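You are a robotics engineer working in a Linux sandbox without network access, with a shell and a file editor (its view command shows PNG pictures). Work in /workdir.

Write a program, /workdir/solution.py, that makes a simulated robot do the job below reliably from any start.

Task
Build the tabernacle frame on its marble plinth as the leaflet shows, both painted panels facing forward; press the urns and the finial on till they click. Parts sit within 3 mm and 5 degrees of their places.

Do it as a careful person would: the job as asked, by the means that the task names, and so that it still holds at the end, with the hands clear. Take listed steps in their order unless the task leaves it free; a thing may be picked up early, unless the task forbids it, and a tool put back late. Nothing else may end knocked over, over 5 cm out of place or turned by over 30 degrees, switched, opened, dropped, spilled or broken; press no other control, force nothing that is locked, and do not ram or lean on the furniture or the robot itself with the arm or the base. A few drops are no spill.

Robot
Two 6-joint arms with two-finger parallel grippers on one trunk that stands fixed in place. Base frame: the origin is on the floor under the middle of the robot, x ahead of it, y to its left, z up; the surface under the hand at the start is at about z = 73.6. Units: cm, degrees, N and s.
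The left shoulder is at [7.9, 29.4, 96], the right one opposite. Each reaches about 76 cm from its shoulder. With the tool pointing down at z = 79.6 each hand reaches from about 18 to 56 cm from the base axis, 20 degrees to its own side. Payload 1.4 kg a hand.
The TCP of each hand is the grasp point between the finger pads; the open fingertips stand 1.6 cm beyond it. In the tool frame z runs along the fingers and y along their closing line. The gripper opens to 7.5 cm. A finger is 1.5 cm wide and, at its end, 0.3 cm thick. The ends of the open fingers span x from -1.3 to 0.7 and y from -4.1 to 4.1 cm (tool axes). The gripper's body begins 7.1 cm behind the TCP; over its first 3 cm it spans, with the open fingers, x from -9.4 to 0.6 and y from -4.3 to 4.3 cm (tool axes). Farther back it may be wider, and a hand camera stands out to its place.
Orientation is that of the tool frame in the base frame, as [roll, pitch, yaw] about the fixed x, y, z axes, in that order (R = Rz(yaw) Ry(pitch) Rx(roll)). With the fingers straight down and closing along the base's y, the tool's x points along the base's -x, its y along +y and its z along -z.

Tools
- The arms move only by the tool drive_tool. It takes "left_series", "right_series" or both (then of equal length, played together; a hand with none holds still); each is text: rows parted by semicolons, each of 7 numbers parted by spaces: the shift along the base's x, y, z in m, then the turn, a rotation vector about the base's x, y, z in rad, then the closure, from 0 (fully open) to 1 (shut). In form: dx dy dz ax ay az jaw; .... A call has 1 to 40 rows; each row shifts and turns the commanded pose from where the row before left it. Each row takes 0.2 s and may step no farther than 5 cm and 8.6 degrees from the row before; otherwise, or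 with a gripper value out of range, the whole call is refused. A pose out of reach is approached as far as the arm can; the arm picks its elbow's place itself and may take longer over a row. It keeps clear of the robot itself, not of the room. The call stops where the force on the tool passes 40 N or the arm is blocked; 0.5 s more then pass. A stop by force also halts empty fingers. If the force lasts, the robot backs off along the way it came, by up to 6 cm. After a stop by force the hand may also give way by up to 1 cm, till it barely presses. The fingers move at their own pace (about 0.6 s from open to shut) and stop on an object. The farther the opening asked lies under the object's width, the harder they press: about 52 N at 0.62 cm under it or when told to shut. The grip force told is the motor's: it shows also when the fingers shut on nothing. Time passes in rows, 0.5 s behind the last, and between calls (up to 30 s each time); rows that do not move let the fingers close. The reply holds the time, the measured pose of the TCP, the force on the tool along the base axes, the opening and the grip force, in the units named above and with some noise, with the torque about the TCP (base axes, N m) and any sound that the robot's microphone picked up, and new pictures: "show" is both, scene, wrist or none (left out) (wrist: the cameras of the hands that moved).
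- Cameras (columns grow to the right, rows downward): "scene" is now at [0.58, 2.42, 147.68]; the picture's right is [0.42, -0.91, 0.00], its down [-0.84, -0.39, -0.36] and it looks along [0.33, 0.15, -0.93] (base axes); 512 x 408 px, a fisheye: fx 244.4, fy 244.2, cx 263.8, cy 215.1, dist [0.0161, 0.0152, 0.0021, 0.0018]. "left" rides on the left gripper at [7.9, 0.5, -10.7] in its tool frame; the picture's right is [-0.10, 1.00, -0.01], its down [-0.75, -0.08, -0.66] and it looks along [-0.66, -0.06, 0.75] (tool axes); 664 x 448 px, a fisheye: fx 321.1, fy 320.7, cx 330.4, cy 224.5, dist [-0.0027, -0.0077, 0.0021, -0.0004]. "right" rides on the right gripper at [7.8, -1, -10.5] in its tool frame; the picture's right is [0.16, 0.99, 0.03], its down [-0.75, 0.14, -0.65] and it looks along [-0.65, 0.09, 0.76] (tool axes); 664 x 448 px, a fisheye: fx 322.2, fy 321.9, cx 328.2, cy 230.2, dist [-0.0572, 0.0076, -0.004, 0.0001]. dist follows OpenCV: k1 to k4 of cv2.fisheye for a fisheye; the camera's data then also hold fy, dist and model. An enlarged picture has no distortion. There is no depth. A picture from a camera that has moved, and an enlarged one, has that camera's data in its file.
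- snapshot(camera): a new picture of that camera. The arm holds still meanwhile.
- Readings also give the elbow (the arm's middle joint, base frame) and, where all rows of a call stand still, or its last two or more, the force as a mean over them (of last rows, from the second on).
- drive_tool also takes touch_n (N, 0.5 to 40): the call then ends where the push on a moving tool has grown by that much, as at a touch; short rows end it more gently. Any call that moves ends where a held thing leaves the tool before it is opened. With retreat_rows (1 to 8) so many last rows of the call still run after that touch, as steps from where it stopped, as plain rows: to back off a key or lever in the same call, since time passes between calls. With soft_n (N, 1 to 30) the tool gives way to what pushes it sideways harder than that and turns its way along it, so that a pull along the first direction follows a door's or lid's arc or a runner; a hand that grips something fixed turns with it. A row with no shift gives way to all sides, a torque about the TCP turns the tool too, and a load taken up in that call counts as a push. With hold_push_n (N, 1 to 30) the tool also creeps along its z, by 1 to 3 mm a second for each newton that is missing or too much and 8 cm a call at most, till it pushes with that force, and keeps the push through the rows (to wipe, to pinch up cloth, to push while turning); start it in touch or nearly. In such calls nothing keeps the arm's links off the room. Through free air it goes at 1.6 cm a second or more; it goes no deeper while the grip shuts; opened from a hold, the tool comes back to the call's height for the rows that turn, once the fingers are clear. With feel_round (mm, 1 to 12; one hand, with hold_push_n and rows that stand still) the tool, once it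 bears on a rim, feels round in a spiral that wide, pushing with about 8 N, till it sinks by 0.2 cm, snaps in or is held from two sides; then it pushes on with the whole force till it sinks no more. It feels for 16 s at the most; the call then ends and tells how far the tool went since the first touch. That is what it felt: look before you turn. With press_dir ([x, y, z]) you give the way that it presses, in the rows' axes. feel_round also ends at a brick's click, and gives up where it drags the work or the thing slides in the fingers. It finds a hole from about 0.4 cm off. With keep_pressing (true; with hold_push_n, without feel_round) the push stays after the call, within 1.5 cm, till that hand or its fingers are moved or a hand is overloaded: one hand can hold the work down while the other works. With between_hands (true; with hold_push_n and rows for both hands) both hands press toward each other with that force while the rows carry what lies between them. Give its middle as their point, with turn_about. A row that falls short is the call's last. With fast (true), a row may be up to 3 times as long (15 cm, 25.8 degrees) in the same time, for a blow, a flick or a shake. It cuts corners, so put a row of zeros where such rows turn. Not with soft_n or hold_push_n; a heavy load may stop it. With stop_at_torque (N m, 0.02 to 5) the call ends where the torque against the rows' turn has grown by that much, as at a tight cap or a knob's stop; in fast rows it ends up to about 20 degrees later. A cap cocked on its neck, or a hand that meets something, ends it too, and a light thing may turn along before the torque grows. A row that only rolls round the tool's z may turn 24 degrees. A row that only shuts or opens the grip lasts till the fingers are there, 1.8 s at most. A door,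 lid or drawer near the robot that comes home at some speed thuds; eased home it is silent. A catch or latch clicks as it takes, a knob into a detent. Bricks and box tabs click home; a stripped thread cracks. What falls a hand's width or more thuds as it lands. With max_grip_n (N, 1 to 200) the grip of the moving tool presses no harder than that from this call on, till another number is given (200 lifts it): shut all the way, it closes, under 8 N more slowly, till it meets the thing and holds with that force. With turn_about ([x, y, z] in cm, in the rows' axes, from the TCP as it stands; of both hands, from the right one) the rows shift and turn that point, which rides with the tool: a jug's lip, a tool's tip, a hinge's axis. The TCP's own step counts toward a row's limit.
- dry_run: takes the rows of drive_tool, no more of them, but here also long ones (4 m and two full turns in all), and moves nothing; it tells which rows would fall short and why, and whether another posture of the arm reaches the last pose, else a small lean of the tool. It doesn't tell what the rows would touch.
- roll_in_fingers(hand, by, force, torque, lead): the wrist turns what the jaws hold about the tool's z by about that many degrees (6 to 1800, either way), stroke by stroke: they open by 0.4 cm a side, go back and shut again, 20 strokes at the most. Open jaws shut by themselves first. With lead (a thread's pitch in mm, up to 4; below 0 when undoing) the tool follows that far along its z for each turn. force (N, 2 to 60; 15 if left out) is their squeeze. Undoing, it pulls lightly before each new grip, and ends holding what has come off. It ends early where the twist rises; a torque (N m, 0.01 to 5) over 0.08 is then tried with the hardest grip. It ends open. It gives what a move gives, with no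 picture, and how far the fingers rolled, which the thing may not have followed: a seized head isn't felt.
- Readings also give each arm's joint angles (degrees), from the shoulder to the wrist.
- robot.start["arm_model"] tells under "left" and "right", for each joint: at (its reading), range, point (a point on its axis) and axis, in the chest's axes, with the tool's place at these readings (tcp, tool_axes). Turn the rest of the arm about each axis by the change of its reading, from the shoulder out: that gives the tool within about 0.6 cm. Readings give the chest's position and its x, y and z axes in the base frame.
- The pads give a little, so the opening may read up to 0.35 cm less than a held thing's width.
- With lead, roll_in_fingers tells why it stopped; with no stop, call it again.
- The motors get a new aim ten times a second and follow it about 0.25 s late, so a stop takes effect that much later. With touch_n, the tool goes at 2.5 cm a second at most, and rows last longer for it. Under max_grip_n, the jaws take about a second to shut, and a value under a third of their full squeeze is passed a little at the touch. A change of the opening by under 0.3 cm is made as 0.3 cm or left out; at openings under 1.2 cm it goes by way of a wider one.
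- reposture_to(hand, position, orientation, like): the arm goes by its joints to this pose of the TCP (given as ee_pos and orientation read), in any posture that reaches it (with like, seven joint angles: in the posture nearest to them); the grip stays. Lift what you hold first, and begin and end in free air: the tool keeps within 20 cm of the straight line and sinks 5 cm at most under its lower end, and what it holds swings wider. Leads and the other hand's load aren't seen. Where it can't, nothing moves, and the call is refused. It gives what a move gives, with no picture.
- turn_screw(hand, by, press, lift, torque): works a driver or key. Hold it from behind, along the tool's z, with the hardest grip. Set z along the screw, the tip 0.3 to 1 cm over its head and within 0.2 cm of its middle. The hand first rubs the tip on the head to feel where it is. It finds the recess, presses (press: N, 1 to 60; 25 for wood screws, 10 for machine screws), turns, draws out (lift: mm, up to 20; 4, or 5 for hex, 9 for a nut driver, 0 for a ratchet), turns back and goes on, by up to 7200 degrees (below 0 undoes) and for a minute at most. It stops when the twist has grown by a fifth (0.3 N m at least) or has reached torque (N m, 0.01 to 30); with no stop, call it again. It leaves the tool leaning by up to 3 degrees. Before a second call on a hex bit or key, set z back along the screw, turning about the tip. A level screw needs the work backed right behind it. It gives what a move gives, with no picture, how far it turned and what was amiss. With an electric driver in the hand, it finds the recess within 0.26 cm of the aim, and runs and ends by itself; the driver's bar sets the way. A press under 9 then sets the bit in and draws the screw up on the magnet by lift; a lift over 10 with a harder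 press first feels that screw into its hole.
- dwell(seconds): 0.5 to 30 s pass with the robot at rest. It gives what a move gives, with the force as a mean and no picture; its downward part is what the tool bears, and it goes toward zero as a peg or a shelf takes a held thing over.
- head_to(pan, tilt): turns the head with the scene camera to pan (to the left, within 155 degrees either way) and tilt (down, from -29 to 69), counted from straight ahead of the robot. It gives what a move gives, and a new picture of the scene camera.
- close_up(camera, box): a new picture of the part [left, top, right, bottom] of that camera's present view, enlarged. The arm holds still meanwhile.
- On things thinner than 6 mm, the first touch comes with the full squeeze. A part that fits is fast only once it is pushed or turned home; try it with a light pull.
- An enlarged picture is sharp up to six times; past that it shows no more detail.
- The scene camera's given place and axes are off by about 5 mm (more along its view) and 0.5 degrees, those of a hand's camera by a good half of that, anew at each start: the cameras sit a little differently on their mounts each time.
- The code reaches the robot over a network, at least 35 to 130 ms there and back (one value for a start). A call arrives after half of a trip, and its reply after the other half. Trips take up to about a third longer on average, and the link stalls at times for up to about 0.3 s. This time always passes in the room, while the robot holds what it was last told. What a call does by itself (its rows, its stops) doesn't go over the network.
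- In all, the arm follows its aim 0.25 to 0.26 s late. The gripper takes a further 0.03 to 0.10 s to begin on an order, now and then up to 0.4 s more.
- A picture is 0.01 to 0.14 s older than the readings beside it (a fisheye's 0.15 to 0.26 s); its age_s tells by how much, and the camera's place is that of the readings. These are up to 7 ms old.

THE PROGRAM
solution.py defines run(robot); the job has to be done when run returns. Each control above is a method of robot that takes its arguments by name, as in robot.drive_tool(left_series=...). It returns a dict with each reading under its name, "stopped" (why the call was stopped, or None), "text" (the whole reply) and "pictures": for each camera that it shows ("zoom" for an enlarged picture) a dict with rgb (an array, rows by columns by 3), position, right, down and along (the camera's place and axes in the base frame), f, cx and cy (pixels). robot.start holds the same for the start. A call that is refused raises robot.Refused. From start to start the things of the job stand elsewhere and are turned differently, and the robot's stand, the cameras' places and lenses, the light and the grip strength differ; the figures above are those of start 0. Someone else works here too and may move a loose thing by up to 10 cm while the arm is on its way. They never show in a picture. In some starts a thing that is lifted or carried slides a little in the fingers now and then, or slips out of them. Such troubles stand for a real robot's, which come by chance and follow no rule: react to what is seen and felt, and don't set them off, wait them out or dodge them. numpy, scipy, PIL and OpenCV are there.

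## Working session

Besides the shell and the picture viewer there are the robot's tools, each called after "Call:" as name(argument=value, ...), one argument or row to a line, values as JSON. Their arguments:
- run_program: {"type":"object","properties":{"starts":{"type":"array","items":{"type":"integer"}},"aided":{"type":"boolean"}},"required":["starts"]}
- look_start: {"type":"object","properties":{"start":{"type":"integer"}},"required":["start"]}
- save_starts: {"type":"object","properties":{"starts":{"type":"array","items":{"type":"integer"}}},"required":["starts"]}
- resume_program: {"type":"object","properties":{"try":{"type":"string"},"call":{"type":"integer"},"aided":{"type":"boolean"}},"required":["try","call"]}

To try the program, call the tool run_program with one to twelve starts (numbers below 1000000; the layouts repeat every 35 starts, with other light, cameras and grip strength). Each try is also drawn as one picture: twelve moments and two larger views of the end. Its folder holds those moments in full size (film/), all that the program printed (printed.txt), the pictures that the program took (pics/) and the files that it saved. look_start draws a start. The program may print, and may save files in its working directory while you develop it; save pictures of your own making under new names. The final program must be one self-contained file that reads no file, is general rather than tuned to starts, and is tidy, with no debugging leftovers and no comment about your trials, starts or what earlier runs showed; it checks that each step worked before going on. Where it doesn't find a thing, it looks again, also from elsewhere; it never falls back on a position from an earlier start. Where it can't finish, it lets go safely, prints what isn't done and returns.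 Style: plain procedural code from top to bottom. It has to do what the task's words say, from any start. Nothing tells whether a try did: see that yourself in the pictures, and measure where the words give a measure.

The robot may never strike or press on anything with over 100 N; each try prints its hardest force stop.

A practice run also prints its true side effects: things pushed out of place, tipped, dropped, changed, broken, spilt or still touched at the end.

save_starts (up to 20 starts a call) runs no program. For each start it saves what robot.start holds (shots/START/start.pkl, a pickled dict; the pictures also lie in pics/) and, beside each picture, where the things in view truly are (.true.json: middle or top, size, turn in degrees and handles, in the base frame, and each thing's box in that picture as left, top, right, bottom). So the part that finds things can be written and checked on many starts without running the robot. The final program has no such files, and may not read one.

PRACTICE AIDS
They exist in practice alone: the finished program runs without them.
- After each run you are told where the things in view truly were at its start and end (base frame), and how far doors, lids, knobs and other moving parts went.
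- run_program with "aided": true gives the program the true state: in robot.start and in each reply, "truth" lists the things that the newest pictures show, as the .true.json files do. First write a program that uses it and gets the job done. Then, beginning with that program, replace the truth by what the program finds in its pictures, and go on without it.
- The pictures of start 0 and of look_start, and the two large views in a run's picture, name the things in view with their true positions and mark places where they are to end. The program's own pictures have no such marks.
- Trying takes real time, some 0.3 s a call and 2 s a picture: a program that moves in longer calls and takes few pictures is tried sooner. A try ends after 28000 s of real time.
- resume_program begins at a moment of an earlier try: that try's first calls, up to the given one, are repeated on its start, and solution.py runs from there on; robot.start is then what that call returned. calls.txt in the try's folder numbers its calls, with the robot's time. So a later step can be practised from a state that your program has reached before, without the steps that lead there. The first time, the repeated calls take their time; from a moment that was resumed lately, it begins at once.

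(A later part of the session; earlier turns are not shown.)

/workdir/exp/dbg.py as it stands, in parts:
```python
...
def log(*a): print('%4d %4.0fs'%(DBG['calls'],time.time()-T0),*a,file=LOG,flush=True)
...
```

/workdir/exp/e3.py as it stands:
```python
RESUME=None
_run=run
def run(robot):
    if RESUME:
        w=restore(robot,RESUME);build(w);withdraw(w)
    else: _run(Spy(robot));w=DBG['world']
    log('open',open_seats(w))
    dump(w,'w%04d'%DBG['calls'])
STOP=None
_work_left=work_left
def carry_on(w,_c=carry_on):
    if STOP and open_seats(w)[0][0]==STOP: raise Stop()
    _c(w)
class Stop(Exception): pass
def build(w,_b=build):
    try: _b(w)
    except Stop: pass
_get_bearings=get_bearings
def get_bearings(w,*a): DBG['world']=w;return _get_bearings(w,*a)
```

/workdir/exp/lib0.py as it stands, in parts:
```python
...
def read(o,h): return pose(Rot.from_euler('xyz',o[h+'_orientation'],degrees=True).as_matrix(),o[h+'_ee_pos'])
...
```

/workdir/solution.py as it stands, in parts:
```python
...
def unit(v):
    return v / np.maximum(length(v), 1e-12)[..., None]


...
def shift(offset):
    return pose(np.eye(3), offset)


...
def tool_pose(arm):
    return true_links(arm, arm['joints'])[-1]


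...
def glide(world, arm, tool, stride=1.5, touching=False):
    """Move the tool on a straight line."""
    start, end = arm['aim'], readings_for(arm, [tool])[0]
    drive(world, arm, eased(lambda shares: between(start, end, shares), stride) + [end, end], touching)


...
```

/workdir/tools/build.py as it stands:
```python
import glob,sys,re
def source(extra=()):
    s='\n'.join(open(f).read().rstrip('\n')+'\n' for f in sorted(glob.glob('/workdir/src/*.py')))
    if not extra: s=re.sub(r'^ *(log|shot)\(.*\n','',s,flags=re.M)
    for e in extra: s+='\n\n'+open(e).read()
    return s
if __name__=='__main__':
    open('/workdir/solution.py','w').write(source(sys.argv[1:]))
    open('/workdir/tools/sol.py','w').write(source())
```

```bash
cd /workdir && cat src/85_skill.py
```

```text
# ---------------------------------------------------------------- picking and placing

SHUT = 0.3
LIGHT_GRIP, FULL_GRIP = {'apron': 3, 'landscape': 5, 'base': 5, 'pediment': 5}, 200
FAIR_LIKENESS, GOOD_LIKENESS = 0.35, 0.5

# Where to try a part on its seat: how far along the line of sight, where the camera is least sure, and across it.
TRIES = [(0, 0), (0.16, 0), (0, 0.15), (-0.16, 0), (0, -0.15), (0.32, 0), (0.16, 0.16), (0.16, -0.16), (-0.32, 0),
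         (-0.16, 0.16), (-0.16, -0.16), (0, 0.3), (0, -0.3)]
LOW_ENOUGH = {'capital': 0.7, 'base': 0.55, 'urn': 0.4, 'finial': 0.4}

# Parts that are not pushed onto their seats but drop the last bit; a push on a base can jolt the loose sill.
LOWEST_AIM = {'capital': 0, 'base': 0.25}


def fingers(arm):
    return [{'shape': FINGER_SHAPES[side], 'pose': tool_pose(arm) @ shift(side * (arm['width'] / 2 + 0.12) * Y)}
            for side in ENDS]


def see_held(world, arm, view, guesses=()):
    """Find how the part sits in the fingers, and give how well its edges fit; an unexpected pose must fit better."""
    part, tool, camera, mount = arm['held'], tool_pose(arm), view['camera'], true_mount(arm)
    things = blockers(world) + fingers(arm)
    views = [dict(view, balls=without_fingers(view['balls']))] + glance(world, part, things)

    def refit(expected, handicap, slip=np.eye(4)):
        part['pose'], camera['pose'] = tool @ slip @ expected, tool @ mount
        sliding = [freedom([part], tool[:3, 3], [0.2, 0.1, 0.2], [1, 3, 1], tool[:3, :3])] if handicap else []
        fit(views, [part], things, [camera_freedom(view, part)] + sliding, CLOSE_FIT)
        change = mount @ inverse(camera['pose']) @ part['pose'] @ inverse(expected)
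        handicap += min(length(change[:3, 3]) / 10 + length(turn_between(np.eye(4), change)) / 120, 0.18)
        score = likeness(world, views, part, without(things, part)) - handicap
        return score, agreement(views, [part], things)[0], part['pose'], camera['pose']

    tried = [refit(part['in_hand'], 0), refit(part['in_hand'], 0.03)]
    tried += [refit(guess, 0.03 if k else -0.07) for k, guess in enumerate(guesses)]
    if arm['width'] < part['width'] - 0.25:
        tried += [refit(shift(-drop * tool[2, :3]) @ part['in_hand'], 0.03) for drop in np.arange(1, 7, 0.5)]
    if best(tried)[1] < 0.75:
        slips = [shift([x, 0, z]) @ turn(tilt * Y) for x in (-0.7, 0, 0.7) for z in (-0.6, 0, 0.6, 1.2)
                 for tilt in (-12, 0, 12)] + [turn(end * tilt) for end in ENDS for tilt in (12 * X, 12 * Z, 26 * Y)]
        tried += [refit(part['in_hand'], 0.12 / len(views), slip) for slip in slips]
    _, matched, part['pose'], camera['pose'] = best(tried)
    part['in_hand'], part['width'] = mount @ inverse(camera['pose']) @ part['pose'], arm['width']
    trim_to(arm, camera)
    log('  views', [np.array(agreement([v], [part], things)) for v in views], np.array([t[0] for t in tried[:6]]), len(tried))
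    shot(views, world['parts'], part['kind'])
    if arm['width'] < SHUT:
        raise Setback('the %s has slipped out' % part['kind'])
    return matched


def draw_up(world, arm):
    """Pull upward harder and harder, swaying to and fro, till a panel is out of its rack."""
    start, joints = tool_pose(arm), arm['joints']
    up, across = (overdrive(arm, joints, start[:3, 3], way) for way in (Z, start[:3, 1] * [1, 1, 0]))
    for count, newtons in enumerate(np.arange(1.5, 9, 0.5)):
        lead = newtons * up + max(newtons - 3.5, 0) * np.outer([0, 0.22, 0.3, 0.3], (-1) ** count * across)
        drive(world, arm, link_poses(arm, joints + lead)[-1], touching=True)
        log('    draw', newtons, (tool_pose(arm) - start)[:3, 3], arm['width'])
        if (tool_pose(arm) - start)[2, 3] > 2.7:
            return
    put_back(world, arm, start)


def put_back(world, arm, tool):
    kind = arm['held']['kind']
    glide(world, arm, tool, 0.8)
    home_in(world, arm, tool, 0.4)
    let_go(world, arm)
    raise Setback('the %s did not come along' % kind)


def close_on(world, arm, part, grip, width):
    """Shut the fingers; gives the part's likely poses in them, from squared up by the pads to as askew as it stood.

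    A panel that is taken askew is drawn from its rack under a light grip, as a hard one would wedge it there.
    """
    in_hand = max(inverse(tool_pose(arm)) @ part['pose'] @ symmetries(part['kind']), key=lambda at: np.trace(at @ grip))
    askew = in_hand @ grip
    slant = angle(askew[:3, 1], Y)
    gently = slant > 2.5 and part['kind'] in PANELS
    if slant > 2.5 or by_short_peg(part['kind'], width):
        set_opening(world, arm, 0, max_grip_n=LIGHT_GRIP.get(part['kind'], 10))
    set_opening(world, arm, 0, max_grip_n=LIGHT_GRIP[part['kind']] if gently else FULL_GRIP)
    if not -0.45 < arm['width'] + 0.15 - width < 0.45 + slant / 12:
        raise Setback('the fingers missed the %s' % part['kind'])
    guesses = [shift(-askew[1, 3] * Y) @ turn(share * np.degrees(np.cross(askew[:3, 1], Y))) @ in_hand
               for share in np.linspace(1, 0, int(slant / 5) + 1)]
    part['in_hand'], part['width'] = guesses[0], width - 0.15
    arm['held'], arm['pressed'] = part, part if part['kind'] in PRESSED else None
    carry_along(arm)
    if gently:
        draw_up(world, arm)
    return guesses


def pick_up(world, move):
    """Take a part and lift it; tells whether things still lay as the move was planned for."""
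    part, arm, count = move['part'], move['arm'], len(world['parts'])
    approach = inverse(part['pose']) @ move['tool']
    arm['opening'] = opening_for(move['width'])
    travel_to(world, arm, move['tool'] @ shift(-BACK_OFF * Z))
    view = look(world, arm)
    if not still_there(world, view, part):
        forget(world, part)
    forget_gone(world, view, [other for other in without(loose_parts(world), part)
                              if length(middle_of(other) - eye_of(view)) < 30])
    if world['ghosts']:
        find_parts(world, view)
        if len(world['parts']) < count:
            raise Setback('a part is not where it was')
        world['ghosts'] = []
        return False
    home_in(world, arm, part['pose'] @ approach @ shift(-BACK_OFF * Z), 0.5)
    home_in(world, arm, part['pose'] @ approach @ shift(-0.4 * Z), 0.4)
    if not still_there(world, look(world, arm), part):
        draw_back(world, arm)
        raise Setback('the %s is no longer between the fingers' % part['kind'])
    if by_short_peg(part['kind'], move['width']):
        home_in(world, arm, part['pose'] @ shift(0.25 * Z) @ approach, 0.15)
        set_opening(world, arm, move['width'] + 1.1)
        approach = shift(-0.22 * Z) @ approach
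    home_in(world, arm, part['pose'] @ approach, 0.15)
    take(world, arm, part, move['grip'], move['width'])
    return True


def take(world, arm, part, grip, width):
    """Grip a part and lift it, and see that it has come along and how it sits in the fingers."""
    stood, height, racked = part['pose'], middle_of(part)[2], part['kind'] in PANELS
    guesses = close_on(world, arm, part, grip, width)
    lift(world, arm, height + LIFT - middle_of(part)[2])
    set_opening(world, arm, 0, max_grip_n=FULL_GRIP)
    view = look(world, arm)
    see_held(world, arm, view, guesses + [inverse(tool_pose(arm)) @ stood] * racked)
    if racked and middle_of(part)[2] < height + 1.7:
        put_back(world, arm, shift((height - middle_of(part)[2]) * Z) @ tool_pose(arm))


def lift(world, arm, height):
    """Raise the held part; where it does not come along, leave it."""
    start = tool_pose(arm)
    inward = unit(arm['foot'] - start[:3, 3])
    targets = np.array([shift(height * Z + back * inward) @ start for back in (0, 0.5, 1, 2, 3)])
    try:
        home_in(world, arm, targets[np.minimum(joints_for(arm, targets)[1], 0).argmax()], 0.8)
    except Setback:
        if arm['width'] > SHUT and (tool_pose(arm) - start)[2, 3] < 1:
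            let_go(world, arm)
        raise


def lower(world, arm, goal, depth):
    """Let the held part straight down, shaking it where it catches; gives the height at which it stays."""
    part = arm['held']
    height = (part['pose'] - goal)[2, 3]
    tool, lowest = shift(-height * Z) @ tool_pose(arm), LOWEST_AIM.get(part['kind'], -0.4)
    entered = depth - 0.15 + 0.3 * (part['kind'] in ('pedestal', 'base'))
    for _ in range(8):
        aim, before = max(min(height, depth) - 0.8, lowest), min(height, depth - 0.2)
        glide(world, arm, shift(aim * Z) @ tool, 0.4, touching=True)
        log('    low %.2f'%aim, (part['pose'] - goal)[:3, 3], turn_between(goal, part['pose']).round(1), arm['force'].round())
        if max(aim + 0.35, 0.2) < (part['pose'] - goal)[2, 3] < entered:
            wiggle(world, arm, shift(aim * Z) @ tool)
            log('    wig     ', (part['pose'] - goal)[:3, 3], turn_between(goal, part['pose']).round(1), arm['force'].round())
        height = (part['pose'] - goal)[2, 3]
        if aim == lowest or not (0.27 if part['kind'] in PRESSED else 0.14) < height < before - 0.15:
            break
    return height


def draw_back(world, arm):
    """Take the open fingers back along their length; a tilted hand rises as it goes."""
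    tool = tool_pose(arm)
    way = [tool @ shift(min(1.5 * back, 1.3) * tool[2, 0] * X - back * Z) for back in np.linspace(0, BACK_OFF, 10)]
    last = len(way) - 1 - np.minimum(joints_for(arm, np.array(way[::-1]))[1], -1).argmax()
    drive(world, arm, readings_for(arm, way[:last] + [way[last]] * 3))


def let_go(world, arm):
    """Open a little for the part to settle, then further, and draw back."""
    glide(world, arm, tool_pose(arm))
    arm['held'] = None
    for opening in (arm['width'] + 0.65, opening_for(arm['width'])):
        set_opening(world, arm, opening, max_grip_n=FULL_GRIP)
    draw_back(world, arm)


def see_lean(world, arm, panel):
    """Refit a panel that stands between the open fingers, and give its lean in degrees."""
    view, stood, tried = look(world, arm, [panel]), panel['pose'], []
    views, things = [dict(view, balls=without_fingers(view['balls']))], blockers(world) + fingers(arm)
    for lean in (0, -2.5, 2.5, -5, 5):
        panel['pose'] = stood @ turn(lean * X)
        fit(views, [panel], things, [freedom([panel], stood[:3, 3], [0.2, 0.2, 0.1], 1.5)], CLOSE_FIT[1:])
        tried.append((likeness(world, views, panel, without(things, panel)), panel['pose']))
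    panel['pose'] = best(tried)[1]
    log('   lean', [(round(s, 2), round(90 - angle(at[:3, 1], Z), 1)) for s, at in tried], truth_of('landscape'))
    shot(views, world['parts'], 'lean')
    return abs(90 - angle(panel['pose'][:3, 1], Z))


def stand_free(world, arm):
    """Let go of the tall panel on its edge; it rocks for a while, and may come to rest against a finger."""
    panel, width = arm['held'], arm['width']
    glide(world, arm, tool_pose(arm))
    arm['held'] = None
    for _ in range(4):
        set_opening(world, arm, width + 0.65, 15, max_grip_n=FULL_GRIP)
        set_opening(world, arm, opening_for(width), 6)
        if see_lean(world, arm, panel) < 2.5:
            break
        across = unit(panel['pose'][:3, 1] * [1, 1, 0])
        glide(world, arm, shift((panel['pose'] - tool_pose(arm))[:3, 3] @ across * across) @ tool_pose(arm), 0.3)
    draw_back(world, arm)


def touch_down(world, arm, most):
    """Go on downward till the held part is borne, and let go."""
    tool = tool_pose(arm)
    for depth in np.arange(0.9, most, 0.4):
        glide(world, arm, shift(-depth * Z) @ tool, 0.4, touching=True)
        if (tool - tool_pose(arm))[2, 3] < 0.95 * depth - 0.2:
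            break
    if arm['held']['kind'] == 'landscape':
        stand_free(world, arm)
    else:
        let_go(world, arm)


def set_down(world, arm, place):
    """Put the held part on the mat."""
    part = arm['held']
    travel_to(world, arm, shift(LIFT * Z) @ place @ inverse(part['in_hand']))
    doubt = 0.6 if see_held(world, arm, look(world, arm)) > 0.55 else 3
    home_in(world, arm, shift(doubt * Z) @ place @ inverse(part['in_hand']), 0.3)
    touch_down(world, arm, doubt + 2)
    rest = turn(np.degrees(np.cross(place[:3, 2], Z)) * (place[2, 2] > 0.9)) @ place
    part['pose'] = settled(world, part['shape'], rest[:3, :3], middle_of(part))
    if not still_there(world, look(world, arm, [part]), part):
        raise Setback('the %s did not stay where it was put' % part['kind'])


def insert(world, arm, on_plinth, depth, lead_in):
    """Line the held part up over its seat and let it down; where it meets the rim, try a little aside."""
    part, plinth = arm['held'], the_plinth(world)
    anchor = plinth['pose']

    def tool_for(offset):
        return shift(offset) @ plinth['pose'] @ on_plinth @ inverse(part['in_hand'])

    def check_grip():
        joints, room = joints_for(arm, approaches(tool_for(0 * Z))[:4])
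        apart = arm_gaps(arm_balls(arm, joints, arm['width']), obstacles(world, part), 1)
        if room.min() < -1 or apart.min() < -0.3:
            raise Setback('the grip on the %s no longer suits its seat' % part['kind'])

    def see_both():
        move_along(frame_parts(world), anchor @ inverse(plinth['pose']))
        view = look(world, arm)
        if see_held(world, arm, view) < 0.5:
            raise Setback('the %s has turned in the fingers' % part['kind'])
        if not see_frame(world, view, screens(world, arm)):
            raise Setback('the frame is not where it was')
        check_grip()

    check_grip()
    travel_to(world, arm, tool_for(LIFT * Z + lead_in))
    see_both()
    anchor = plinth['pose']
    swoop(world, arm, tool_for((depth + 0.9) * Z + lead_in / 2), lead_in)
    see_both()
    sight = heading((part['pose'] - tool_pose(arm) @ arm['mount'])[:3, 3])
    inward = 0.08 * unit(arm['foot'] - part['pose'][:3, 3]) * (part['kind'] == 'pedestal')
    for count, (along, across) in enumerate(TRIES):
        aside = inward + moved(turn(sight * Z), [along + 0.08 * (part['kind'] in PRESSED), across, 0])
        hover = aside + (depth + 0.45) * Z
        for share in (1, 0.7, 0.5, 0.5):
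            swoop(world, arm, between(tool_pose(arm), tool_for(hover), [share])[0], lead_in)
            see_both()
            goal = plinth['pose'] @ on_plinth
            miss = (part['pose'] - goal)[:3, 3] - hover
            log('    hov', aside, miss, turn_between(goal, part['pose']).round(1), 'sight %.0f' % sight)
            if length(miss[:2]) + abs(turn_between(goal, part['pose'])[2]) * part['shape']['size'][0] / 200 < 0.1:
                break
        low_enough = max(LOW_ENOUGH.get(part['kind'], 0.27), min(0.27 + 0.1 * count, depth - 0.35, 0.6))
        if lower(world, arm, goal, depth) < low_enough or part.get('clicked'):
            return
        glide(world, arm, tool_for(hover), 0.5, touching=True)
    raise Setback('the %s does not go onto its seat' % part['kind'])


def seating(world, hand_views, part, home, seat):
    """How well the pictures show a part that was let go, and whether it sits on its seat, not perched or leaning."""
    part['pose'], things, tried = home, blockers(world), []
    scene_views = glance(world, part, things)
    if agreement(hand_views + scene_views, [part], things)[1] < 5 * part['shape']['radius']:
        return FAIR_LIKENESS, True
    rise, lean = seat[3] * world['scale'], np.degrees(min(seat[3] / part['shape']['size'][0], 0.25))
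    faults = [shift(height * Z) @ turn(tilt * Y) for height, tilt in ((rise, 0), (rise / 2, lean), (rise / 2, -lean))]
    faults += [turn(end * 9 * X) for end in ENDS if part['kind'] == 'landscape']
    play = ([0.15, 0.15, 0.1], [1, 1, 5]) if part['kind'] in SLIDE else ([0.06, 0.06, 0.04], 1)
    for faulty, offset in enumerate([np.eye(4)] + faults):
        part['pose'], views = home @ offset, [dict(view, camera=dict(view['camera'])) for view in hand_views]
        free = freedom([part], part['pose'][:3, 3], *((0.3, 6) if faulty else play))
        fit(views + scene_views, [part], things, [free, *map(camera_freedom, views)], CLOSE_FIT[not faulty:])
        score = likeness(world, views + scene_views, part, without(things, part))
        tried.append((score - 0.2 * bool(faulty), part['pose']))
    score, part['pose'] = best(tried)
    log('   seen', np.array([t[0] for t in tried]), middle_of(part) - middle_of(dict(part, pose=home)), turn_between(home, part['pose']), len(hand_views), len(scene_views))
    shot(hand_views + scene_views, world['parts'], 'after')
    astray = length(middle_of(part) - moved(home, part['shape']['middle']))
    return score, astray < 0.4 and angle(part['pose'][:3, 2], Z) < 5


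def check_seat(world, arm, part, home, seat):
    """Count a part to the frame once it is seen on its seat, if need be with the hand out of the way."""
    score, seated = seating(world, [look(world, arm, [part])], part, home, seat)
    if score < GOOD_LIKENESS or not seated:
        park(world, arm)
        score, seated = seating(world, [], part, home, seat)
    if score < FAIR_LIKENESS or not seated:
        raise Setback('the %s does not sit on its seat' % part['kind'])
    part['twist'] = abs(turn_between(home, part['pose'])[2]) * (part['kind'] in SLIDE)
    part['pose'], part['seat'] = home, seat


def seat_part(world, arm, place, seat):
    """Put the held part on its seat."""
    part, plinth = arm['held'], the_plinth(world)
    on_plinth, slide = inverse(plinth['pose']) @ place, SLIDE.get(part['kind'], 0)
    clear_of_apron = 0.7 * np.sign(seat[1]) * plinth['pose'][:3, 0] * (part['kind'] == 'pedestal')
    try:
        insert(world, arm, on_plinth, seat[3] * world['scale'] - slide, clear_of_apron)
    except Setback as why:
        if arm['width'] > SHUT or length((part['pose'] - place)[:3, 3]) > LIFT + 1:
            glide(world, arm, shift(clear_of_apron) @ tool_pose(arm))
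            raise
        print('Over its seat:', why)
    let_go(world, arm)
    check_seat(world, arm, part, shift(-slide * Z) @ plinth['pose'] @ on_plinth, seat)


def square_up(world, arm, part):
    """Pinch a part that has turned on its peg, so that the pads set it straight."""
    set_opening(world, arm, 0, max_grip_n=FULL_GRIP)
    let_go(world, arm)
    check_seat(world, arm, part, part['pose'], part.pop('seat'))


def press_home(world, arm, part, grip, width):
    """Grip a seated part and push it straight down, harder and harder till it clicks."""
    home = part['pose']
    close_on(world, arm, part, grip, width)
    tool = tool_pose(arm)

    def push(newtons, sunk, touching):
        joints = solve_joints(arm, readings_for(arm, [shift(-depth * Z) @ tool for depth in sunk]))[0]
        lead = np.array(newtons)[:, None] * overdrive(arm, joints, home[:3, 3])
        drive(world, arm, link_poses(arm, joints + lead)[-1], touching)

    try:
        for force in range(6, HARDEST_PUSH + 1, 3):
            push([force - 2, force - 1, force, force, force], [(tool - tool_pose(arm))[2, 3]], True)
            log('    press', force, (part['pose'] - home)[:3, 3], turn_between(tool, tool_pose(arm)).round(1), arm['force'].round(1))
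            if part.get('clicked'):
                break
        push(np.linspace(force, 0.5, 10), np.linspace((tool - tool_pose(arm))[2, 3], 0.1, 10), False)
    finally:
        arm['held'], part['pose'] = None, home
    let_go(world, arm)
    if not part.get('clicked'):
        raise Setback('the %s has not clicked on' % part['kind'])


def finish_off(world, part):
    """Bring the open fingers round a seated part, and press it on or set it straight."""
    part['regrips'] = part.get('regrips', 0) + 1
    arm, tool, width = (plan_press if part['kind'] in PRESSED else plan_pinch)(world, part)
    grip, arm['opening'] = inverse(part['pose']) @ tool, opening_for(width)
    park(world, other_arm(world, arm))
    world['failures'].append(tool)
    travel_to(world, arm, tool @ shift(-BACK_OFF * Z))
    if not see_frame(world, look(world, arm), blockers(world)):
        raise Setback('the frame is not where it was')
    home_in(world, arm, part['pose'] @ grip, 0.15)
    if part['kind'] in PRESSED:
        press_home(world, arm, part, grip, width)
    else:
        square_up(world, arm, part)
    world['failures'].pop()


def put_away(world, arm):
    """Put the held part down wherever its present grip allows."""
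    part, side = arm['held'], int(arm is world['arms'][1])
    grip = [inverse(part['in_hand'])[None], np.array([arm['width']]), None]
    hanging = turn_between(np.eye(4), DOWN @ part['in_hand'])
    for rest in RESTS[part['kind']] + [hanging]:
        tables = [grip_table(world, part, shift(0.5 * Z) @ at, grip) for at in free_places(world, part, 5, [rest])]
        worth, tool = best([(-np.inf, None)] + [(-costs[side, 0] - grudges(world, tools[side, 0]), tools[side, 0])
                                                for costs, tools in tables])
        if np.isfinite(worth):
            world['failures'].append(tool)
            set_down(world, arm, shift(-0.5 * Z) @ tool @ part['in_hand'])
            world['failures'].pop()
            return
    raise Setback('there is no room to put the %s down' % part['kind'])
```

```bash
cd /workdir && cat src/90_run.py src/82_stock.py
```

```text
# ---------------------------------------------------------------- the job

def open_seats(world):
    taken = [part['seat'] for part in frame_parts(world)]
    return [seat for step in STEPS for seat in step if seat not in taken]


def unpressed(world):
    return [part for part in frame_parts(world) if part['kind'] in PRESSED and not part.get('clicked')]


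def twisted(world, degrees):
    return [part for part in frame_parts(world) if part.get('twist', 0) > degrees]


def to_finish(world):
    return [part for part in twisted(world, 2.5) + unpressed(world) if part.get('regrips', 0) < 4]


def advance(world, seat):
    """Make one carry toward filling a seat. A tool pose counts among the failures till its step has worked."""
    kind = seat[0]
    parts = loose_parts(world, kind)
    if not parts or 'plinth' in missing_kinds(world):
        raise Setback('the %s is not in sight' % ('plinth' if parts else kind))
    if kind in PANELS and not parts[0].get('faced'):
        check_face(world, parts[0])
    move = plan_rescue(world) or plan_step(world, seat)
    park(world, other_arm(world, move['arm']))
    world['failures'].append(move['tool'])
    if pick_up(world, move):
        world['failures'][-1] = move['place'] @ move['grip']
        if move['final']:
            seat_part(world, move['arm'], move['place'], seat)
            world['unsure'] |= kind == 'base'
        else:
            set_down(world, move['arm'], move['place'])
    world['failures'].pop()


def free_hands(world):
    """Put down what a hand still holds, and open and raise a hand that has shut on something else or on nothing."""
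    for arm in world['arms']:
        if arm['opening'] == 0:
            glide(world, arm, tool_pose(arm))
            if arm['held'] and arm['width'] > SHUT:
                lift(world, arm, 2.5)
                see_held(world, arm, look(world, arm))
                put_away(world, arm)
            else:
                world['parts'] = without(world['parts'], arm['held'])
                let_go(world, arm)


def attempt(step, *arguments):
    """Do a step, and tell whether it worked."""
    try:
        step(*arguments)
    except (Setback, ValueError) as why:
        print('Setback:', why)
        return False
    return True


def carry_on(world):
    if world['unsure']:
        free_hands(world)
        take_stock(world)
        world['unsure'] = False
    if to_finish(world):
        finish_off(world, to_finish(world)[0])
    elif open_seats(world):
        advance(world, open_seats(world)[0])


def work_left(world):
    return 2 * len(open_seats(world)) + len(to_finish(world))


def build(world):
    """Fill the seats in the leaflet's order.

    See how things stand after a setback or a thud, after the bases, which can drop off unheard, and at the end.
    """
    least_left, fruitless, world['unsure'] = work_left(world), 0, bool(missing_kinds(world))
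    while fruitless < 22:
        last_look = not work_left(world)
        world['unsure'] |= last_look
        if not attempt(carry_on, world):
            world['unsure'] = True
        elif last_look and not work_left(world):
            return
        fruitless = 0 if work_left(world) < least_left else fruitless + 1 + world['unsure']
        least_left = min(work_left(world), least_left)


def withdraw(world):
    """Leave the hands empty and clear of the work."""
    any(attempt(free_hands, world) for _ in range(3))
    for arm in world['arms']:
        if arm['held']:
            attempt(touch_down, world, arm, (tool_pose(arm) - world['table']['pose'])[2, 3])
        any(attempt(park, world, arm) for _ in range(2))


def run(robot):
    world = {'robot': robot, 'arms': [make_arm(robot.start, name) for name in ('left', 'right')], 'parts': [],
             'ghosts': [], 'failures': [], 'unsure': False, 'rearward': X, 'chance': np.random.default_rng(0)}
    raised = all(attempt(follow, world, arm, [arm['joints'], PARKED]) for arm in world['arms'])
    if raised and any(attempt(get_bearings, world, pan) for pan in (5, -3, 13)):
        build(world)
        withdraw(world)
    undone = ['the %s is not in place' % seat[0] for seat in open_seats(world)]
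    undone += ['the %s has not clicked on' % part['kind'] for part in unpressed(world)]
    undone += ['the %s sits askew' % part['kind'] for part in twisted(world, 5)]
    print('Not done: ' + '; '.join(undone) if undone else 'The frame is built.')

# ---------------------------------------------------------------- keeping track of the parts

CLOSE_FIT = (0.3, 0.2, 0.15, 0.1, 0.06, 0.04)
ROUGH_LEVEL = 74.5


def frame_parts(world):
    return [part for part in world['parts'] if 'seat' in part]


def the_plinth(world):
    """The plinth, with its front taken to be the long side that is nearer to the robot."""
    for plinth in loose_parts(world, 'plinth'):
        plinth['seat'] = ('plinth', 0, 0, 0)
        if plinth['pose'][:3, 1] @ world['rearward'] < 0:
            plinth['pose'] = plinth['pose'] @ turn(180 * Z)
        world['rearward'] = plinth['pose'][:3, 1]
    return next(part for part in world['parts'] if part['kind'] == 'plinth')


def seat_pose(world, seat):
    return the_plinth(world)['pose'] @ shift(world['scale'] * (seat[1] * X + seat[2] * Z))


def see_frame(world, view, things, spreads=CLOSE_FIT[2:]):
    """Refit what is built so far as one; tells whether the view bears it out."""
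    frame = frame_parts(world)
    free = freedom(frame, middle_of(the_plinth(world)), [spreads[0], spreads[0], 0.001], [0.01, 0.01, 4 * spreads[0]])
    fit([view], frame, things, [free], spreads)
    matched, shown = agreement([view], frame, things)
    return matched > 0.5 or shown < 100


def still_there(world, view, part):
    """Refit a loose part, widely only where that fits clearly better; tells whether the view bears it out."""
    before, tried = part['pose'], []
    for doubt, handicap in ((0.2, 0), (1, 0.1)):
        part['pose'] = before
        fit([view], [part], blockers(world), [resting_freedom(world, part, doubt)], CLOSE_FIT)
        matched, shown = agreement([view], [part], blockers(world))
        tried.append((matched - handicap, shown, part['pose']))
    matched, shown, part['pose'] = best(tried)
    if likeness(world, [view], part, without(blockers(world), part)) > 0.4 or (matched > 0.75 and shown > 15):
        return True
    part['pose'] = before
    return False


def forget(world, part):
    world['parts'], world['ghosts'] = without(world['parts'], part), world['ghosts'] + [part]


def forget_gone(world, view, parts):
    """Forget those of the parts that a view shows not to be there, but keep clear of their places for a while."""
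    for part in sorted(parts, key=lambda part: length(middle_of(part) - eye_of(view))):
        matched, shown = agreement([view], [part], blockers(world))
        if shown > 25 and matched < 0.55 and not still_there(world, view, part):
            forget(world, part)


def pinned(world, part):
    """Whether a part of the frame is held in its place by the sill or the frieze above it."""
    beams = [beam['seat'][2] for beam in frame_parts(world) if beam['kind'] in ('sill', 'frieze')]
    return 'seat' in part and part['seat'][2] < max(beams, default=0)


def follow_mat(world, view):
    """Should the mat have slid, move all that is on it along."""
    mat, things = world['mat'], blockers(world)
    trial = dict(mat)
    fit([view], [trial], without(things, mat), [freedom([trial], mat['pose'][:3, 3], [3, 3, 0.001], [0.001, 0.001, 4])],
        np.geomspace(2.5, 0.05, 14))
    if agreement([view], [trial], without(things, mat))[0] > agreement([view], [mat], without(things, mat))[0] + 0.1:
        move_along(world['parts'] + [mat, world['racks'], world['easel']], trial['pose'] @ inverse(mat['pose']))


def take_stock(world):
    """With the arms out of the way, forget the parts that are not where they were, and find them anew."""
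    for arm in world['arms']:
        park(world, arm)
    view = survey(world, world['mat']['pose'][2, 3])
    follow_mat(world, view)
    frame = sorted(frame_parts(world), key=lambda part: part['seat'][2])
    if frame and not see_frame(world, view, blockers(world), CLOSE_FIT):
        for reach, yaws in ((12, range(-90, 90, 4)), (2, range(-4, 5))):
            slide_into_line(view, frame, without(blockers(world), *frame), reach, yaws)
        see_frame(world, view, blockers(world), CLOSE_FIT)
    unchecked = world['parts']
    while unchecked:
        on_top = [part for part in unchecked if not pinned(world, part)]
        forget_gone(world, view, on_top)
        unchecked = without(unchecked, *on_top) if on_top else []
    world['parts'], world['ghosts'] = loose_parts(world) if 'plinth' in missing_kinds(world) else world['parts'], []
    find_parts(world, view)
    search(world, view)


def search(world, view):
    """Look with the hands for missing parts, first where the scene camera cannot see."""
    spots = moved(world['mat']['pose'], world['scale'] * np.mgrid[-52:53:2, -26:17:2, 1:2].reshape(3, -1).T)
    spots = spots[gaps(table(spots, 0), world['parts'] + world['fixtures'], 2) > 1]
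    wanted = np.ones(len(spots))
    wanted[visible(view, spots, blockers(world))] = 0.02
    for _ in range(6):
        if not missing_kinds(world):
            break
        together = cdist(spots, spots) < 7
        group = np.flatnonzero(together[(together @ wanted).argmax()])
        group = group[wanted[group] > wanted[group].max() / 2]

        def slant(joints, eyes):
            return angle(eyes - spots[group].mean(0), Z) / 20 + world['chance'].uniform(0, 1, len(eyes))

        options = [(*viewpoint(world, arm, spots[group], (24, 32), slant, 3), arm) for arm in world['arms']]
        _, joints, arm = min(options, key=lambda option: option[0])
        wanted[group] *= 0.5
        if joints is not None:
            park(world, other_arm(world, arm))
            travel(world, arm, joints)
            view = look(world, arm)
            find_parts(world, view)
            wanted[visible(view, spots, blockers(world))] *= 0.3


def painted_side(world, view, panel):
    """Above 0 where a view bears out which side of a panel is painted, below 0 where it shows the reverse."""
    paint_maps(world, view)
    votes = 0
    for sense in (1, -1):
        trial = dict(panel, pose=panel['pose'] @ turn(90 * (1 - sense) * Z))
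        points, paints = seen_skin(view, trial, blockers(world))
        yellowness = sample(view['tones'], project(view, points[paints != GOLD]))[:, 2] - view['camera']['grey'][1]
        votes += sense * np.clip((0.12 - yellowness) / 0.2, -1, 1).sum()
    return votes


def check_face(world, panel):
    """Look at a panel's face to be sure which side is painted."""
    spot = moved(panel['pose'], 0.85 * panel['shape']['size'][2] * Z)
    points = spot + np.outer((-3, 0, 3), panel['pose'][:3, 0])

    def slant(joints, eyes):
        return world['chance'].uniform(0, 1, len(eyes)) + 8 * (1 - np.abs(unit(eyes - spot) @ panel['pose'][:3, 1]))

    options = [(*viewpoint(world, arm, points, (22, 30), slant, 3, [panel]), arm) for arm in world['arms']]
    _, joints, arm = min(options, key=lambda option: option[0])
    if joints is not None:
        park(world, other_arm(world, arm))
        travel(world, arm, joints)
        view = look(world, arm)
        votes = painted_side(world, view, panel)
        panel['pose'] = panel['pose'] @ turn(180 * (votes < 0) * Z)
        panel['faced'] = abs(votes) > 15 and still_there(world, view, panel)
    if not panel.get('faced'):
        raise Setback('the painted side of the %s is not clear' % panel['kind'])


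def get_bearings(world, pan):
    """With the arms raised, find the mat and the parts, and learn the arms' errors."""
    robot = world['robot']
    picture = robot.head_to(pan=pan, tilt=62)['pictures']['scene']
    world['parts'], world['scene'] = [], {'pose': camera_pose(picture), 'grey': np.zeros(2, np.float32)}
    world['overview'] = make_view(picture, world['scene'])
    view = survey(world, ROUGH_LEVEL)
    if not find_mat(world, view, ROUGH_LEVEL):
        raise Setback('the mat is not in sight')
    find_parts(world, view)
    for arm in world['arms']:
        arm['sightings'] = []
        locate_hand(world, arm, robot.start['pictures'][arm['name']])
        try:
            learn_arm(world, arm)
        finally:
            park(world, arm)
    learn_scale(world)
    eye = world['arms'][0]['mount'][:3, 3]
    world['grips'] = {kind: grips(kind, world['shapes'][kind], world['scale'], eye) for kind in PINCHES}
```

```bash
cd /workdir && cat src/65_move.py; sed -n 1,80p src/70_look.py
```

```text
# ---------------------------------------------------------------- moving

PARKED = np.array([16.0, -35, 75, 50, 90, 0])
CM_PER_DEGREE = np.array([0.8, 0.8, 0.7, 0.4, 0.3, 0.2])


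class Setback(Exception):
    """A step did not work; the message says why."""


def other_arm(world, arm):
    return without(world['arms'], arm)[0]


def present_balls(arm):
    return arm_balls(arm, arm['joints'], arm['width'])


def robot_balls(world):
    return np.vstack([present_balls(arm) for arm in world['arms']])


def obstacles(world, *ignored):
    return without(blockers(world) + world['room'] + world['ghosts'], *ignored)


def arm_gaps(balls, things, most):
    """The distance of each ball beyond the shoulder from the things; the camera's also from its own arm."""
    found = gaps(balls[:, 3:], things, most)
    to_camera = length(balls[:, :15, :3] - balls[:, -1:, :3]) - balls[:, :15, 3] - balls[:, -1:, 3]
    found[:, -1] = np.minimum(found[:, -1], to_camera.min(1))
    return found


def clearance(world, arm, joints, most):
    held = arm['held']
    balls = arm_balls(arm, joints, max(arm['width'], arm['opening']))
    if held:
        points = np.vstack([held['shape']['edges'][::5, :3], held['shape']['skin'][::13, :3]])
        load = placed_balls(true_links(arm, joints)[-1] @ held['in_hand'], table(points, 0.1))
        balls = np.concatenate([balls[:, :-1], load, balls[:, -1:]], 1)
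    return np.minimum(arm_gaps(balls, obstacles(world, held), most).min(1),
                      ball_gaps(balls, present_balls(other_arm(world, arm)), most + 2).min(1) - 2)


def waypoints(world, arm, ends):
    """Joint angles that a path might pass: back and up from its ends, then at random ever wider around it."""
    tools, chance, count = true_links(arm, ends)[-1], world['chance'], 500
    retreats = np.vstack([shift(up * Z) @ tools @ shift(-back * Z) for back in (0, 3, 7, 13) for up in (0, 3, 7, 13)])
    scattered = ends[0] + np.clip(chance.uniform(-0.3, 1.3, (count, 1)), 0, 1) * (ends[1] - ends[0])
    scattered += chance.normal(size=(count, 6)) * np.linspace(2, 25, count)[:, None] / np.sqrt(CM_PER_DEGREE)
    joints = np.clip(np.vstack([joints_for(arm, retreats[2:])[0], scattered]),
                     np.maximum(arm['limits'][:, 0] + 3, [-90, -90, arm['crook'] + 25, -90, 20, -180]),
                     np.minimum(arm['limits'][:, 1] - 3, [120, 120, 170, 81, 160, 180]))
    return joints[wrist_reach(arm, joints) > 7]


def joint_distances(first, second):
    return cdist(np.atleast_2d(first) * CM_PER_DEGREE, np.atleast_2d(second) * CM_PER_DEGREE)


def joint_line(a, b):
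    return np.linspace(a, b, int(joint_distances(a, b)[0, 0] / 1.2) + 3)


def shortest_path(world, arm, nodes, free):
    """A short way from the first node to the second that is free throughout and keeps the hand low."""
    heights = link_poses(arm, nodes)[-1][:, 2, 3] - world['mat']['pose'][2, 3]
    costs, checked = (joint_distances(nodes, nodes) + 5) * (1 + np.add.outer(heights, heights) / 100), set()
    for _ in range(len(nodes)):
        total, before = dijkstra(costs, indices=0, return_predecessors=True)
        if np.isinf(total[1]):
            break
        route = [1]
        while route[0]:
            route.insert(0, before[route[0]])
        for a, b in (pair for pair in zip(route, route[1:]) if pair not in checked):
            if not free(joint_line(nodes[a], nodes[b])).all():
                costs[a, b] = costs[b, a] = 0
                break
            checked.add((a, b))
        else:
            return list(nodes[route])
    return None


def winding_path(ends, nodes, free):
    """Any free way between the ends, found by growing a tree of routes from each toward the nodes."""
    trees = [[[end]] for end in ends]

    def grow(tree, node):
        route = tree[joint_distances([route[-1] for route in tree], node).argmin()]
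        line = joint_line(route[-1], node)
        count = np.append(free(line), False).argmin()
        tree.append(route + [node if count == len(line) else line[count * 2 // 3]])
        return count == len(line)

    for node, side in itertools.product(nodes, (0, 1)):
        grow(trees[side], node)
        if grow(trees[1 - side], trees[side][-1][-1]):
            route, kept = trees[0][-1] + trees[1][-1][-2::-1], [0]
            while kept[-1] < len(route) - 1:
                kept.append(max(k for k in range(kept[-1] + 1, len(route))
                                if k == kept[-1] + 1 or free(joint_line(route[kept[-1]], route[k])).all()))
            return [route[k] for k in kept]
    return None


def plan_path(world, arm, goal, wanted):
    """Joint angles that lead to the goal, with the wanted margin to everything or as much of it as can be had."""
    ends = np.array([arm['joints'], goal])
    at_ends = clearance(world, arm, ends, wanted + 1) - 0.15
    for margin in (wanted, 1.8, 1, 0.4):

        def free(joints):
            needed = (at_ends + margin / 15 * joint_distances(joints, ends)).min(1)
            return clearance(world, arm, joints, margin + 0.1) >= np.minimum(needed, margin)

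        nodes = waypoints(world, arm, ends)
        nodes = nodes[free(nodes)]
        path = shortest_path(world, arm, np.vstack([ends, nodes[:120]]), free) or winding_path(ends, nodes, free)
        if path:
            return path
    raise Setback('no clear way for the %s arm' % arm['name'])


def wrist_reach(arm, joints):
    links = link_poses(arm, joints)
    return dot(links[4][..., :3, 3] - arm['foot'], links[0][..., :3, 0])


def between(start, end, shares):
    offset, twist = (end - start)[:3, 3], turn_between(start, end)
    return [shift(share * offset) @ turn(share * twist, start[:3, 3]) @ start for share in shares]


def short_steps(start, end):
    """The way between two readings, in steps that one row may take."""
    count = int(max(length((end - start)[:3, 3]) / 4.9, length(turn_between(start, end)) / 8.5)) + 1
    poses = between(start, end, np.linspace(0, 1, count + 1))
    return list(zip(poses, poses[1:]))


def series(steps, opening):
    rows = [[*(b - a)[:3, 3] / 100, *np.radians(turn_between(a, b)), 1 - opening / FULL_OPENING] for a, b in steps]
    return '; '.join(' '.join('%.6f' % value for value in row) for row in rows)


def drive(world, arm, readings, touching=False, **options):
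    """Command the arm so that, unhindered, it would give these readings.

    The arm's aim is the reading that its command stands for; after a move in free air that is the actual one.
    """
    robot = world['robot']
    steps = [step for a, b in zip([arm['aim'], *readings], readings) for step in short_steps(a, b)]
    for some in (steps[first:first + 40] for first in range(0, len(steps), 40)):
        try:
            reply = robot.drive_tool(**{arm['name'] + '_series': series(some, arm['opening'])}, **options)
        except robot.Refused as why:
            raise Setback('a move of the %s arm was refused: %s' % (arm['name'], why))
        for each in world['arms']:
            read_arm(each, reply)
        sound = re.search('heard:.*(snap|click|pop)', reply['text'])
        if sound and arm['pressed']:
            arm['pressed']['clicked'] = sound[1] != 'pop'
        world['unsure'] |= bool(re.search('heard:.*thud', reply['text']))
        end, cut_short = some[-1][1], reply['stopped'] or 'out of reach' in reply['text']
        astray = not touching and length((end - arm['read'])[:3, 3]) > (2 if cut_short else 4.5)
        arm['aim'] = end if (touching or astray) and not cut_short else arm['read']
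        if reply['stopped'] or astray:
            raise Setback('the %s arm was %s' % (arm['name'], reply['stopped'] or 'held up'))


def eased(readings_at, stride, paces=np.ones(9)):
    """Readings along a way given as a function of 0 to 1, with a gentle start and end; paces below 1 slow it."""
    marks = np.linspace(0, 1, len(paces))
    rough = readings_at(marks)
    rows = np.cumsum([0] + [max(length((b - a)[:3, 3]) / stride, length(turn_between(a, b)) / 7, 1e-6) / pace
                            for a, b, pace in zip(rough, rough[1:], np.minimum(paces[1:], paces[:-1]))])
    time = np.linspace(0, 1, int(1.5 * rows[-1]) + 3)[1:]
    return list(readings_at(np.interp(time * time * (3 - 2 * time), rows / rows[-1], marks)))


def follow(world, arm, path):
    """Move by the joints; as they lag unevenly, go slowly where things are near."""
    readings = []
    for a, b in zip(path, path[1:]):
        paces = np.maximum(clearance(world, arm, joint_line(a, b), 6) / 6, 0.33) if 'room' in world else np.ones(9)
        readings += eased(lambda shares: link_poses(arm, a + shares[:, None] * (b - a))[-1],
                          3 if arm['held'] else 4.4, paces)
    drive(world, arm, readings + readings[-1:])


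def travel(world, arm, goal, margin=3):
    arm['trim'] = np.eye(4)
    if np.abs(goal - arm['joints']).max() > 1.5:
        follow(world, arm, plan_path(world, arm, goal, margin))


def travel_to(world, arm, tool):
    arm['trim'] = np.eye(4)
    travel(world, arm, joints_for(arm, tool)[0])


def park(world, arm):
    if np.abs(PARKED - arm['joints']).max() > 6:
        travel(world, arm, PARKED)


def readings_for(arm, tools):
    joints, room = joints_for(arm, np.array([tool_pose(arm), *tools]))
    if room[1:].min() < min(room[0], 0) - 2:
        raise Setback('the %s arm cannot reach that far' % arm['name'])
    return link_poses(arm, joints[1:] + arm['joints'] - joints[0])[-1]


def glide(world, arm, tool, stride=1.5, touching=False):
    """Move the tool on a straight line."""
    start, end = arm['aim'], readings_for(arm, [tool])[0]
    drive(world, arm, eased(lambda shares: between(start, end, shares), stride) + [end, end], touching)


def home_in(world, arm, tool, within):
    """Go to a nearby pose, and make up for what the joints' friction leaves."""
    misses = [(tool - tool_pose(arm))[:3, 3]]
    while length(misses[-1]) > within and len(misses) < (5 if length(misses[-1]) > 0.5 else 4):
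        glide(world, arm, tool)
        misses.append((tool - tool_pose(arm))[:3, 3])
        before, after = length(misses[-2]), misses[-1] @ unit(misses[-2])
        if len(misses) > 2 and min(before, after) > max(0.8, 0.6 * before):
            arm['aim'] = shift(sum(misses[1:])) @ arm['aim']
            glide(world, arm, tool_pose(arm))
            raise Setback('the %s hand is held up' % arm['name'])


def swoop(world, arm, tool, aside):
    """Rise to one side, then come straight down to a pose; from there the tool goes on downward without swerving."""
    across, roll = unit(np.cross(Z, tool[:3, 3] - arm['foot'])), -2 * arm['side'] * np.sign(arm['joints'][5] - 45)
    top = shift(2 * Z + aside + np.copysign(0.6, across @ aside + 1e-6) * across) @ tool @ turn(roll * Z)
    rising = [shift(aside + height * Z) @ tool for height in (0.3, 1)]
    sinking = [shift(height * Z + np.clip(height - 0.45, 0, 0.8) * aside) @ tool
               for height in (2, 1.7, 1.3, 0.9, 0.55, 0.3, 0.1, 0, 0)]
    drive(world, arm, readings_for(arm, rising + [top, top] + sinking))


def wiggle(world, arm, tool):
    """Shake the tool about a pose in a narrowing spiral."""
    offsets = np.linspace(0.5, 0, 13)[:, None] * np.resize(compass(4), (13, 3))
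    drive(world, arm, readings_for(arm, [shift(offset) @ tool for offset in [*offsets, 0 * Z]]), touching=True)


def set_opening(world, arm, opening, rows=3, **options):
    arm['opening'] = float(np.clip(opening, 0, FULL_OPENING))
    drive(world, arm, [arm['aim']] * rows, **options)

# ---------------------------------------------------------------- looking

DOWN = turn(180 * Y)
ATTITUDES = np.array([turn(-tilt * Y) @ turn(swing * X) @ DOWN @ turn(roll * Z) for tilt in range(-15, 91, 15)
                      for swing in range(-50, 51, 25) for roll in range(-100, 101, 25)])


def enlarged(world, name, view, points, least=20):
    """A picture of the square that holds these points in a camera's view."""
    pixels = project(view, points)
    half = min(max(np.ptp(pixels, axis=0).max() / 2, least), view['size'].min() / 2 - 1)
    centre = np.clip((pixels.min(0) + pixels.max(0)) / 2, half, view['size'] - half)
    box = [int(v) for v in (*(centre - half), *(centre + half))]
    return world['robot'].close_up(camera=name, box=box)['pictures']['zoom']


def survey(world, level):
    """The whole work top, in enlarged pictures of the scene camera."""
    spots = [(30, y) for y in (58, 29, 4, -20, -45)] + [(66, y) for y in (56, 23, -8, -40)]
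    tiles = [enlarged(world, 'scene', world['overview'], [(*spot, level)], 55) for spot in spots]
    return make_view(mosaic(tiles), world['scene'], robot_balls(world))


def landmarks(world, *ignored):
    return without(world['parts'] + [world['mat'], world['racks']], *ignored, *(arm['held'] for arm in world['arms']))


def screens(world, arm):
    """What hides things from a hand's camera; the held part is taken wider, lest its edges pass for theirs."""
    return [dict(thing, halo=0.2) if thing is arm['held'] else thing for thing in blockers(world)]


def without_fingers(balls):
    return balls[balls[:, 3] > FINGER[:, 3].max()]


def glance(world, part, things):
    """An enlarged view of a part from the scene camera, in a list that is empty if the part is hidden."""
    camera, balls, middle = dict(world['scene']), without_fingers(robot_balls(world)), middle_of(part)
    if seen_contour(dict(world['overview'], balls=balls), part, things)[2].sum() < 20:
        return []
    around = middle + (part['shape']['radius'] + 3) * compass(4) @ camera['pose'][:3, :3].T
    view = make_view(mosaic([enlarged(world, 'scene', world['overview'], around, 35)], 1200), camera, balls)
    fit([view], landmarks(world, part), things, [freedom([camera], middle, 0.1, 0.1)], (0.15, 0.1, 0.07, 0.04))
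    return [view]


def locate_hand(world, arm, picture, ignored=()):
    """Find where a hand's camera truly was, from the known things in its picture, and learn from that."""
    arm['trim'] = np.eye(4)
    joints = solve_joints(arm, camera_pose(picture) @ inverse(arm['mount']))[0]
    expected = true_links(arm, joints)[-1] @ true_mount(arm)
    camera = {'grey': arm['grey']}
    view, own_balls = make_view(picture, camera), arm_balls(arm, joints, arm['width'])
    targets, things = landmarks(world, *ignored), screens(world, arm)

    def put_camera(at):
        camera['pose'] = at
        view['balls'] = np.vstack([placed_balls(at @ inverse(expected), own_balls),
                                   present_balls(other_arm(world, arm))])

    least_doubt, tried = max(1.2 * 0.6 ** len(arm['sightings']), 0.2), [(0.55, expected, np.eye(6))]
    for doubt, swings in ((least_doubt, (9, 3) if least_doubt > 0.2 else ()), (0.6, ()), (0.8, (5, 2))):
        put_camera(expected)
        for degrees in swings:
            swing_into_line(view, targets, things, degrees * doubt)
            put_camera(camera['pose'])
        free = freedom([camera], eye_of(view), 1.5 * doubt, 3 * doubt)
        spreads = np.geomspace(1.5 * doubt, 0.05, 10 if doubt > 0.2 else 6)
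        certainty = inverse(fit([view], targets, things, [free], spreads)) - 0.999 * np.eye(6)
        noise = 4 * free['basis'] @ inverse(certainty) @ free['basis'].T
        matched, shown = agreement([view], targets, things)
        tried.append((matched * (shown > 100) - 0.03 * (doubt != least_doubt), camera['pose'], noise))
        if best(tried)[0] > 0.72:
            break
    view['matched'], seen, noise = best(tried)
    model_noise = np.diag(np.repeat([0.6, 0.016], 3) * least_doubt) ** 2
    belief = model_noise @ inverse(model_noise + noise)
    step = belief @ np.append((seen - expected)[:3, 3], np.radians(turn_between(expected, seen)))
```

```bash
cd /workdir && cat > exp/e8.py <<'EOF'
# practice: tip the stood landscape onto a finger once, to try the lean check
def see_lean(world,arm,panel,_s=see_lean):
    if not DBG.get('leaned'):
        log('   before tipping',_s(world,arm,panel))
        DBG['leaned']=1
        t=tool_pose(arm);across=unit(panel['pose'][:3,1]*[1,1,0])*(1 if int(DBG['calls'])%2 else -1)
        glide(world,arm,shift(1.9*across)@t,0.3);glide(world,arm,t,0.3)
        log('   tipped',across)
    r=_s(world,arm,panel);log('   lean result',r)
    return r
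EOF
python tools/build.py exp/dbg.py exp/e3.py exp/e8.py && python -c "import ast;ast.parse(open('solution.py').read())"
```

```text
(no output)
```

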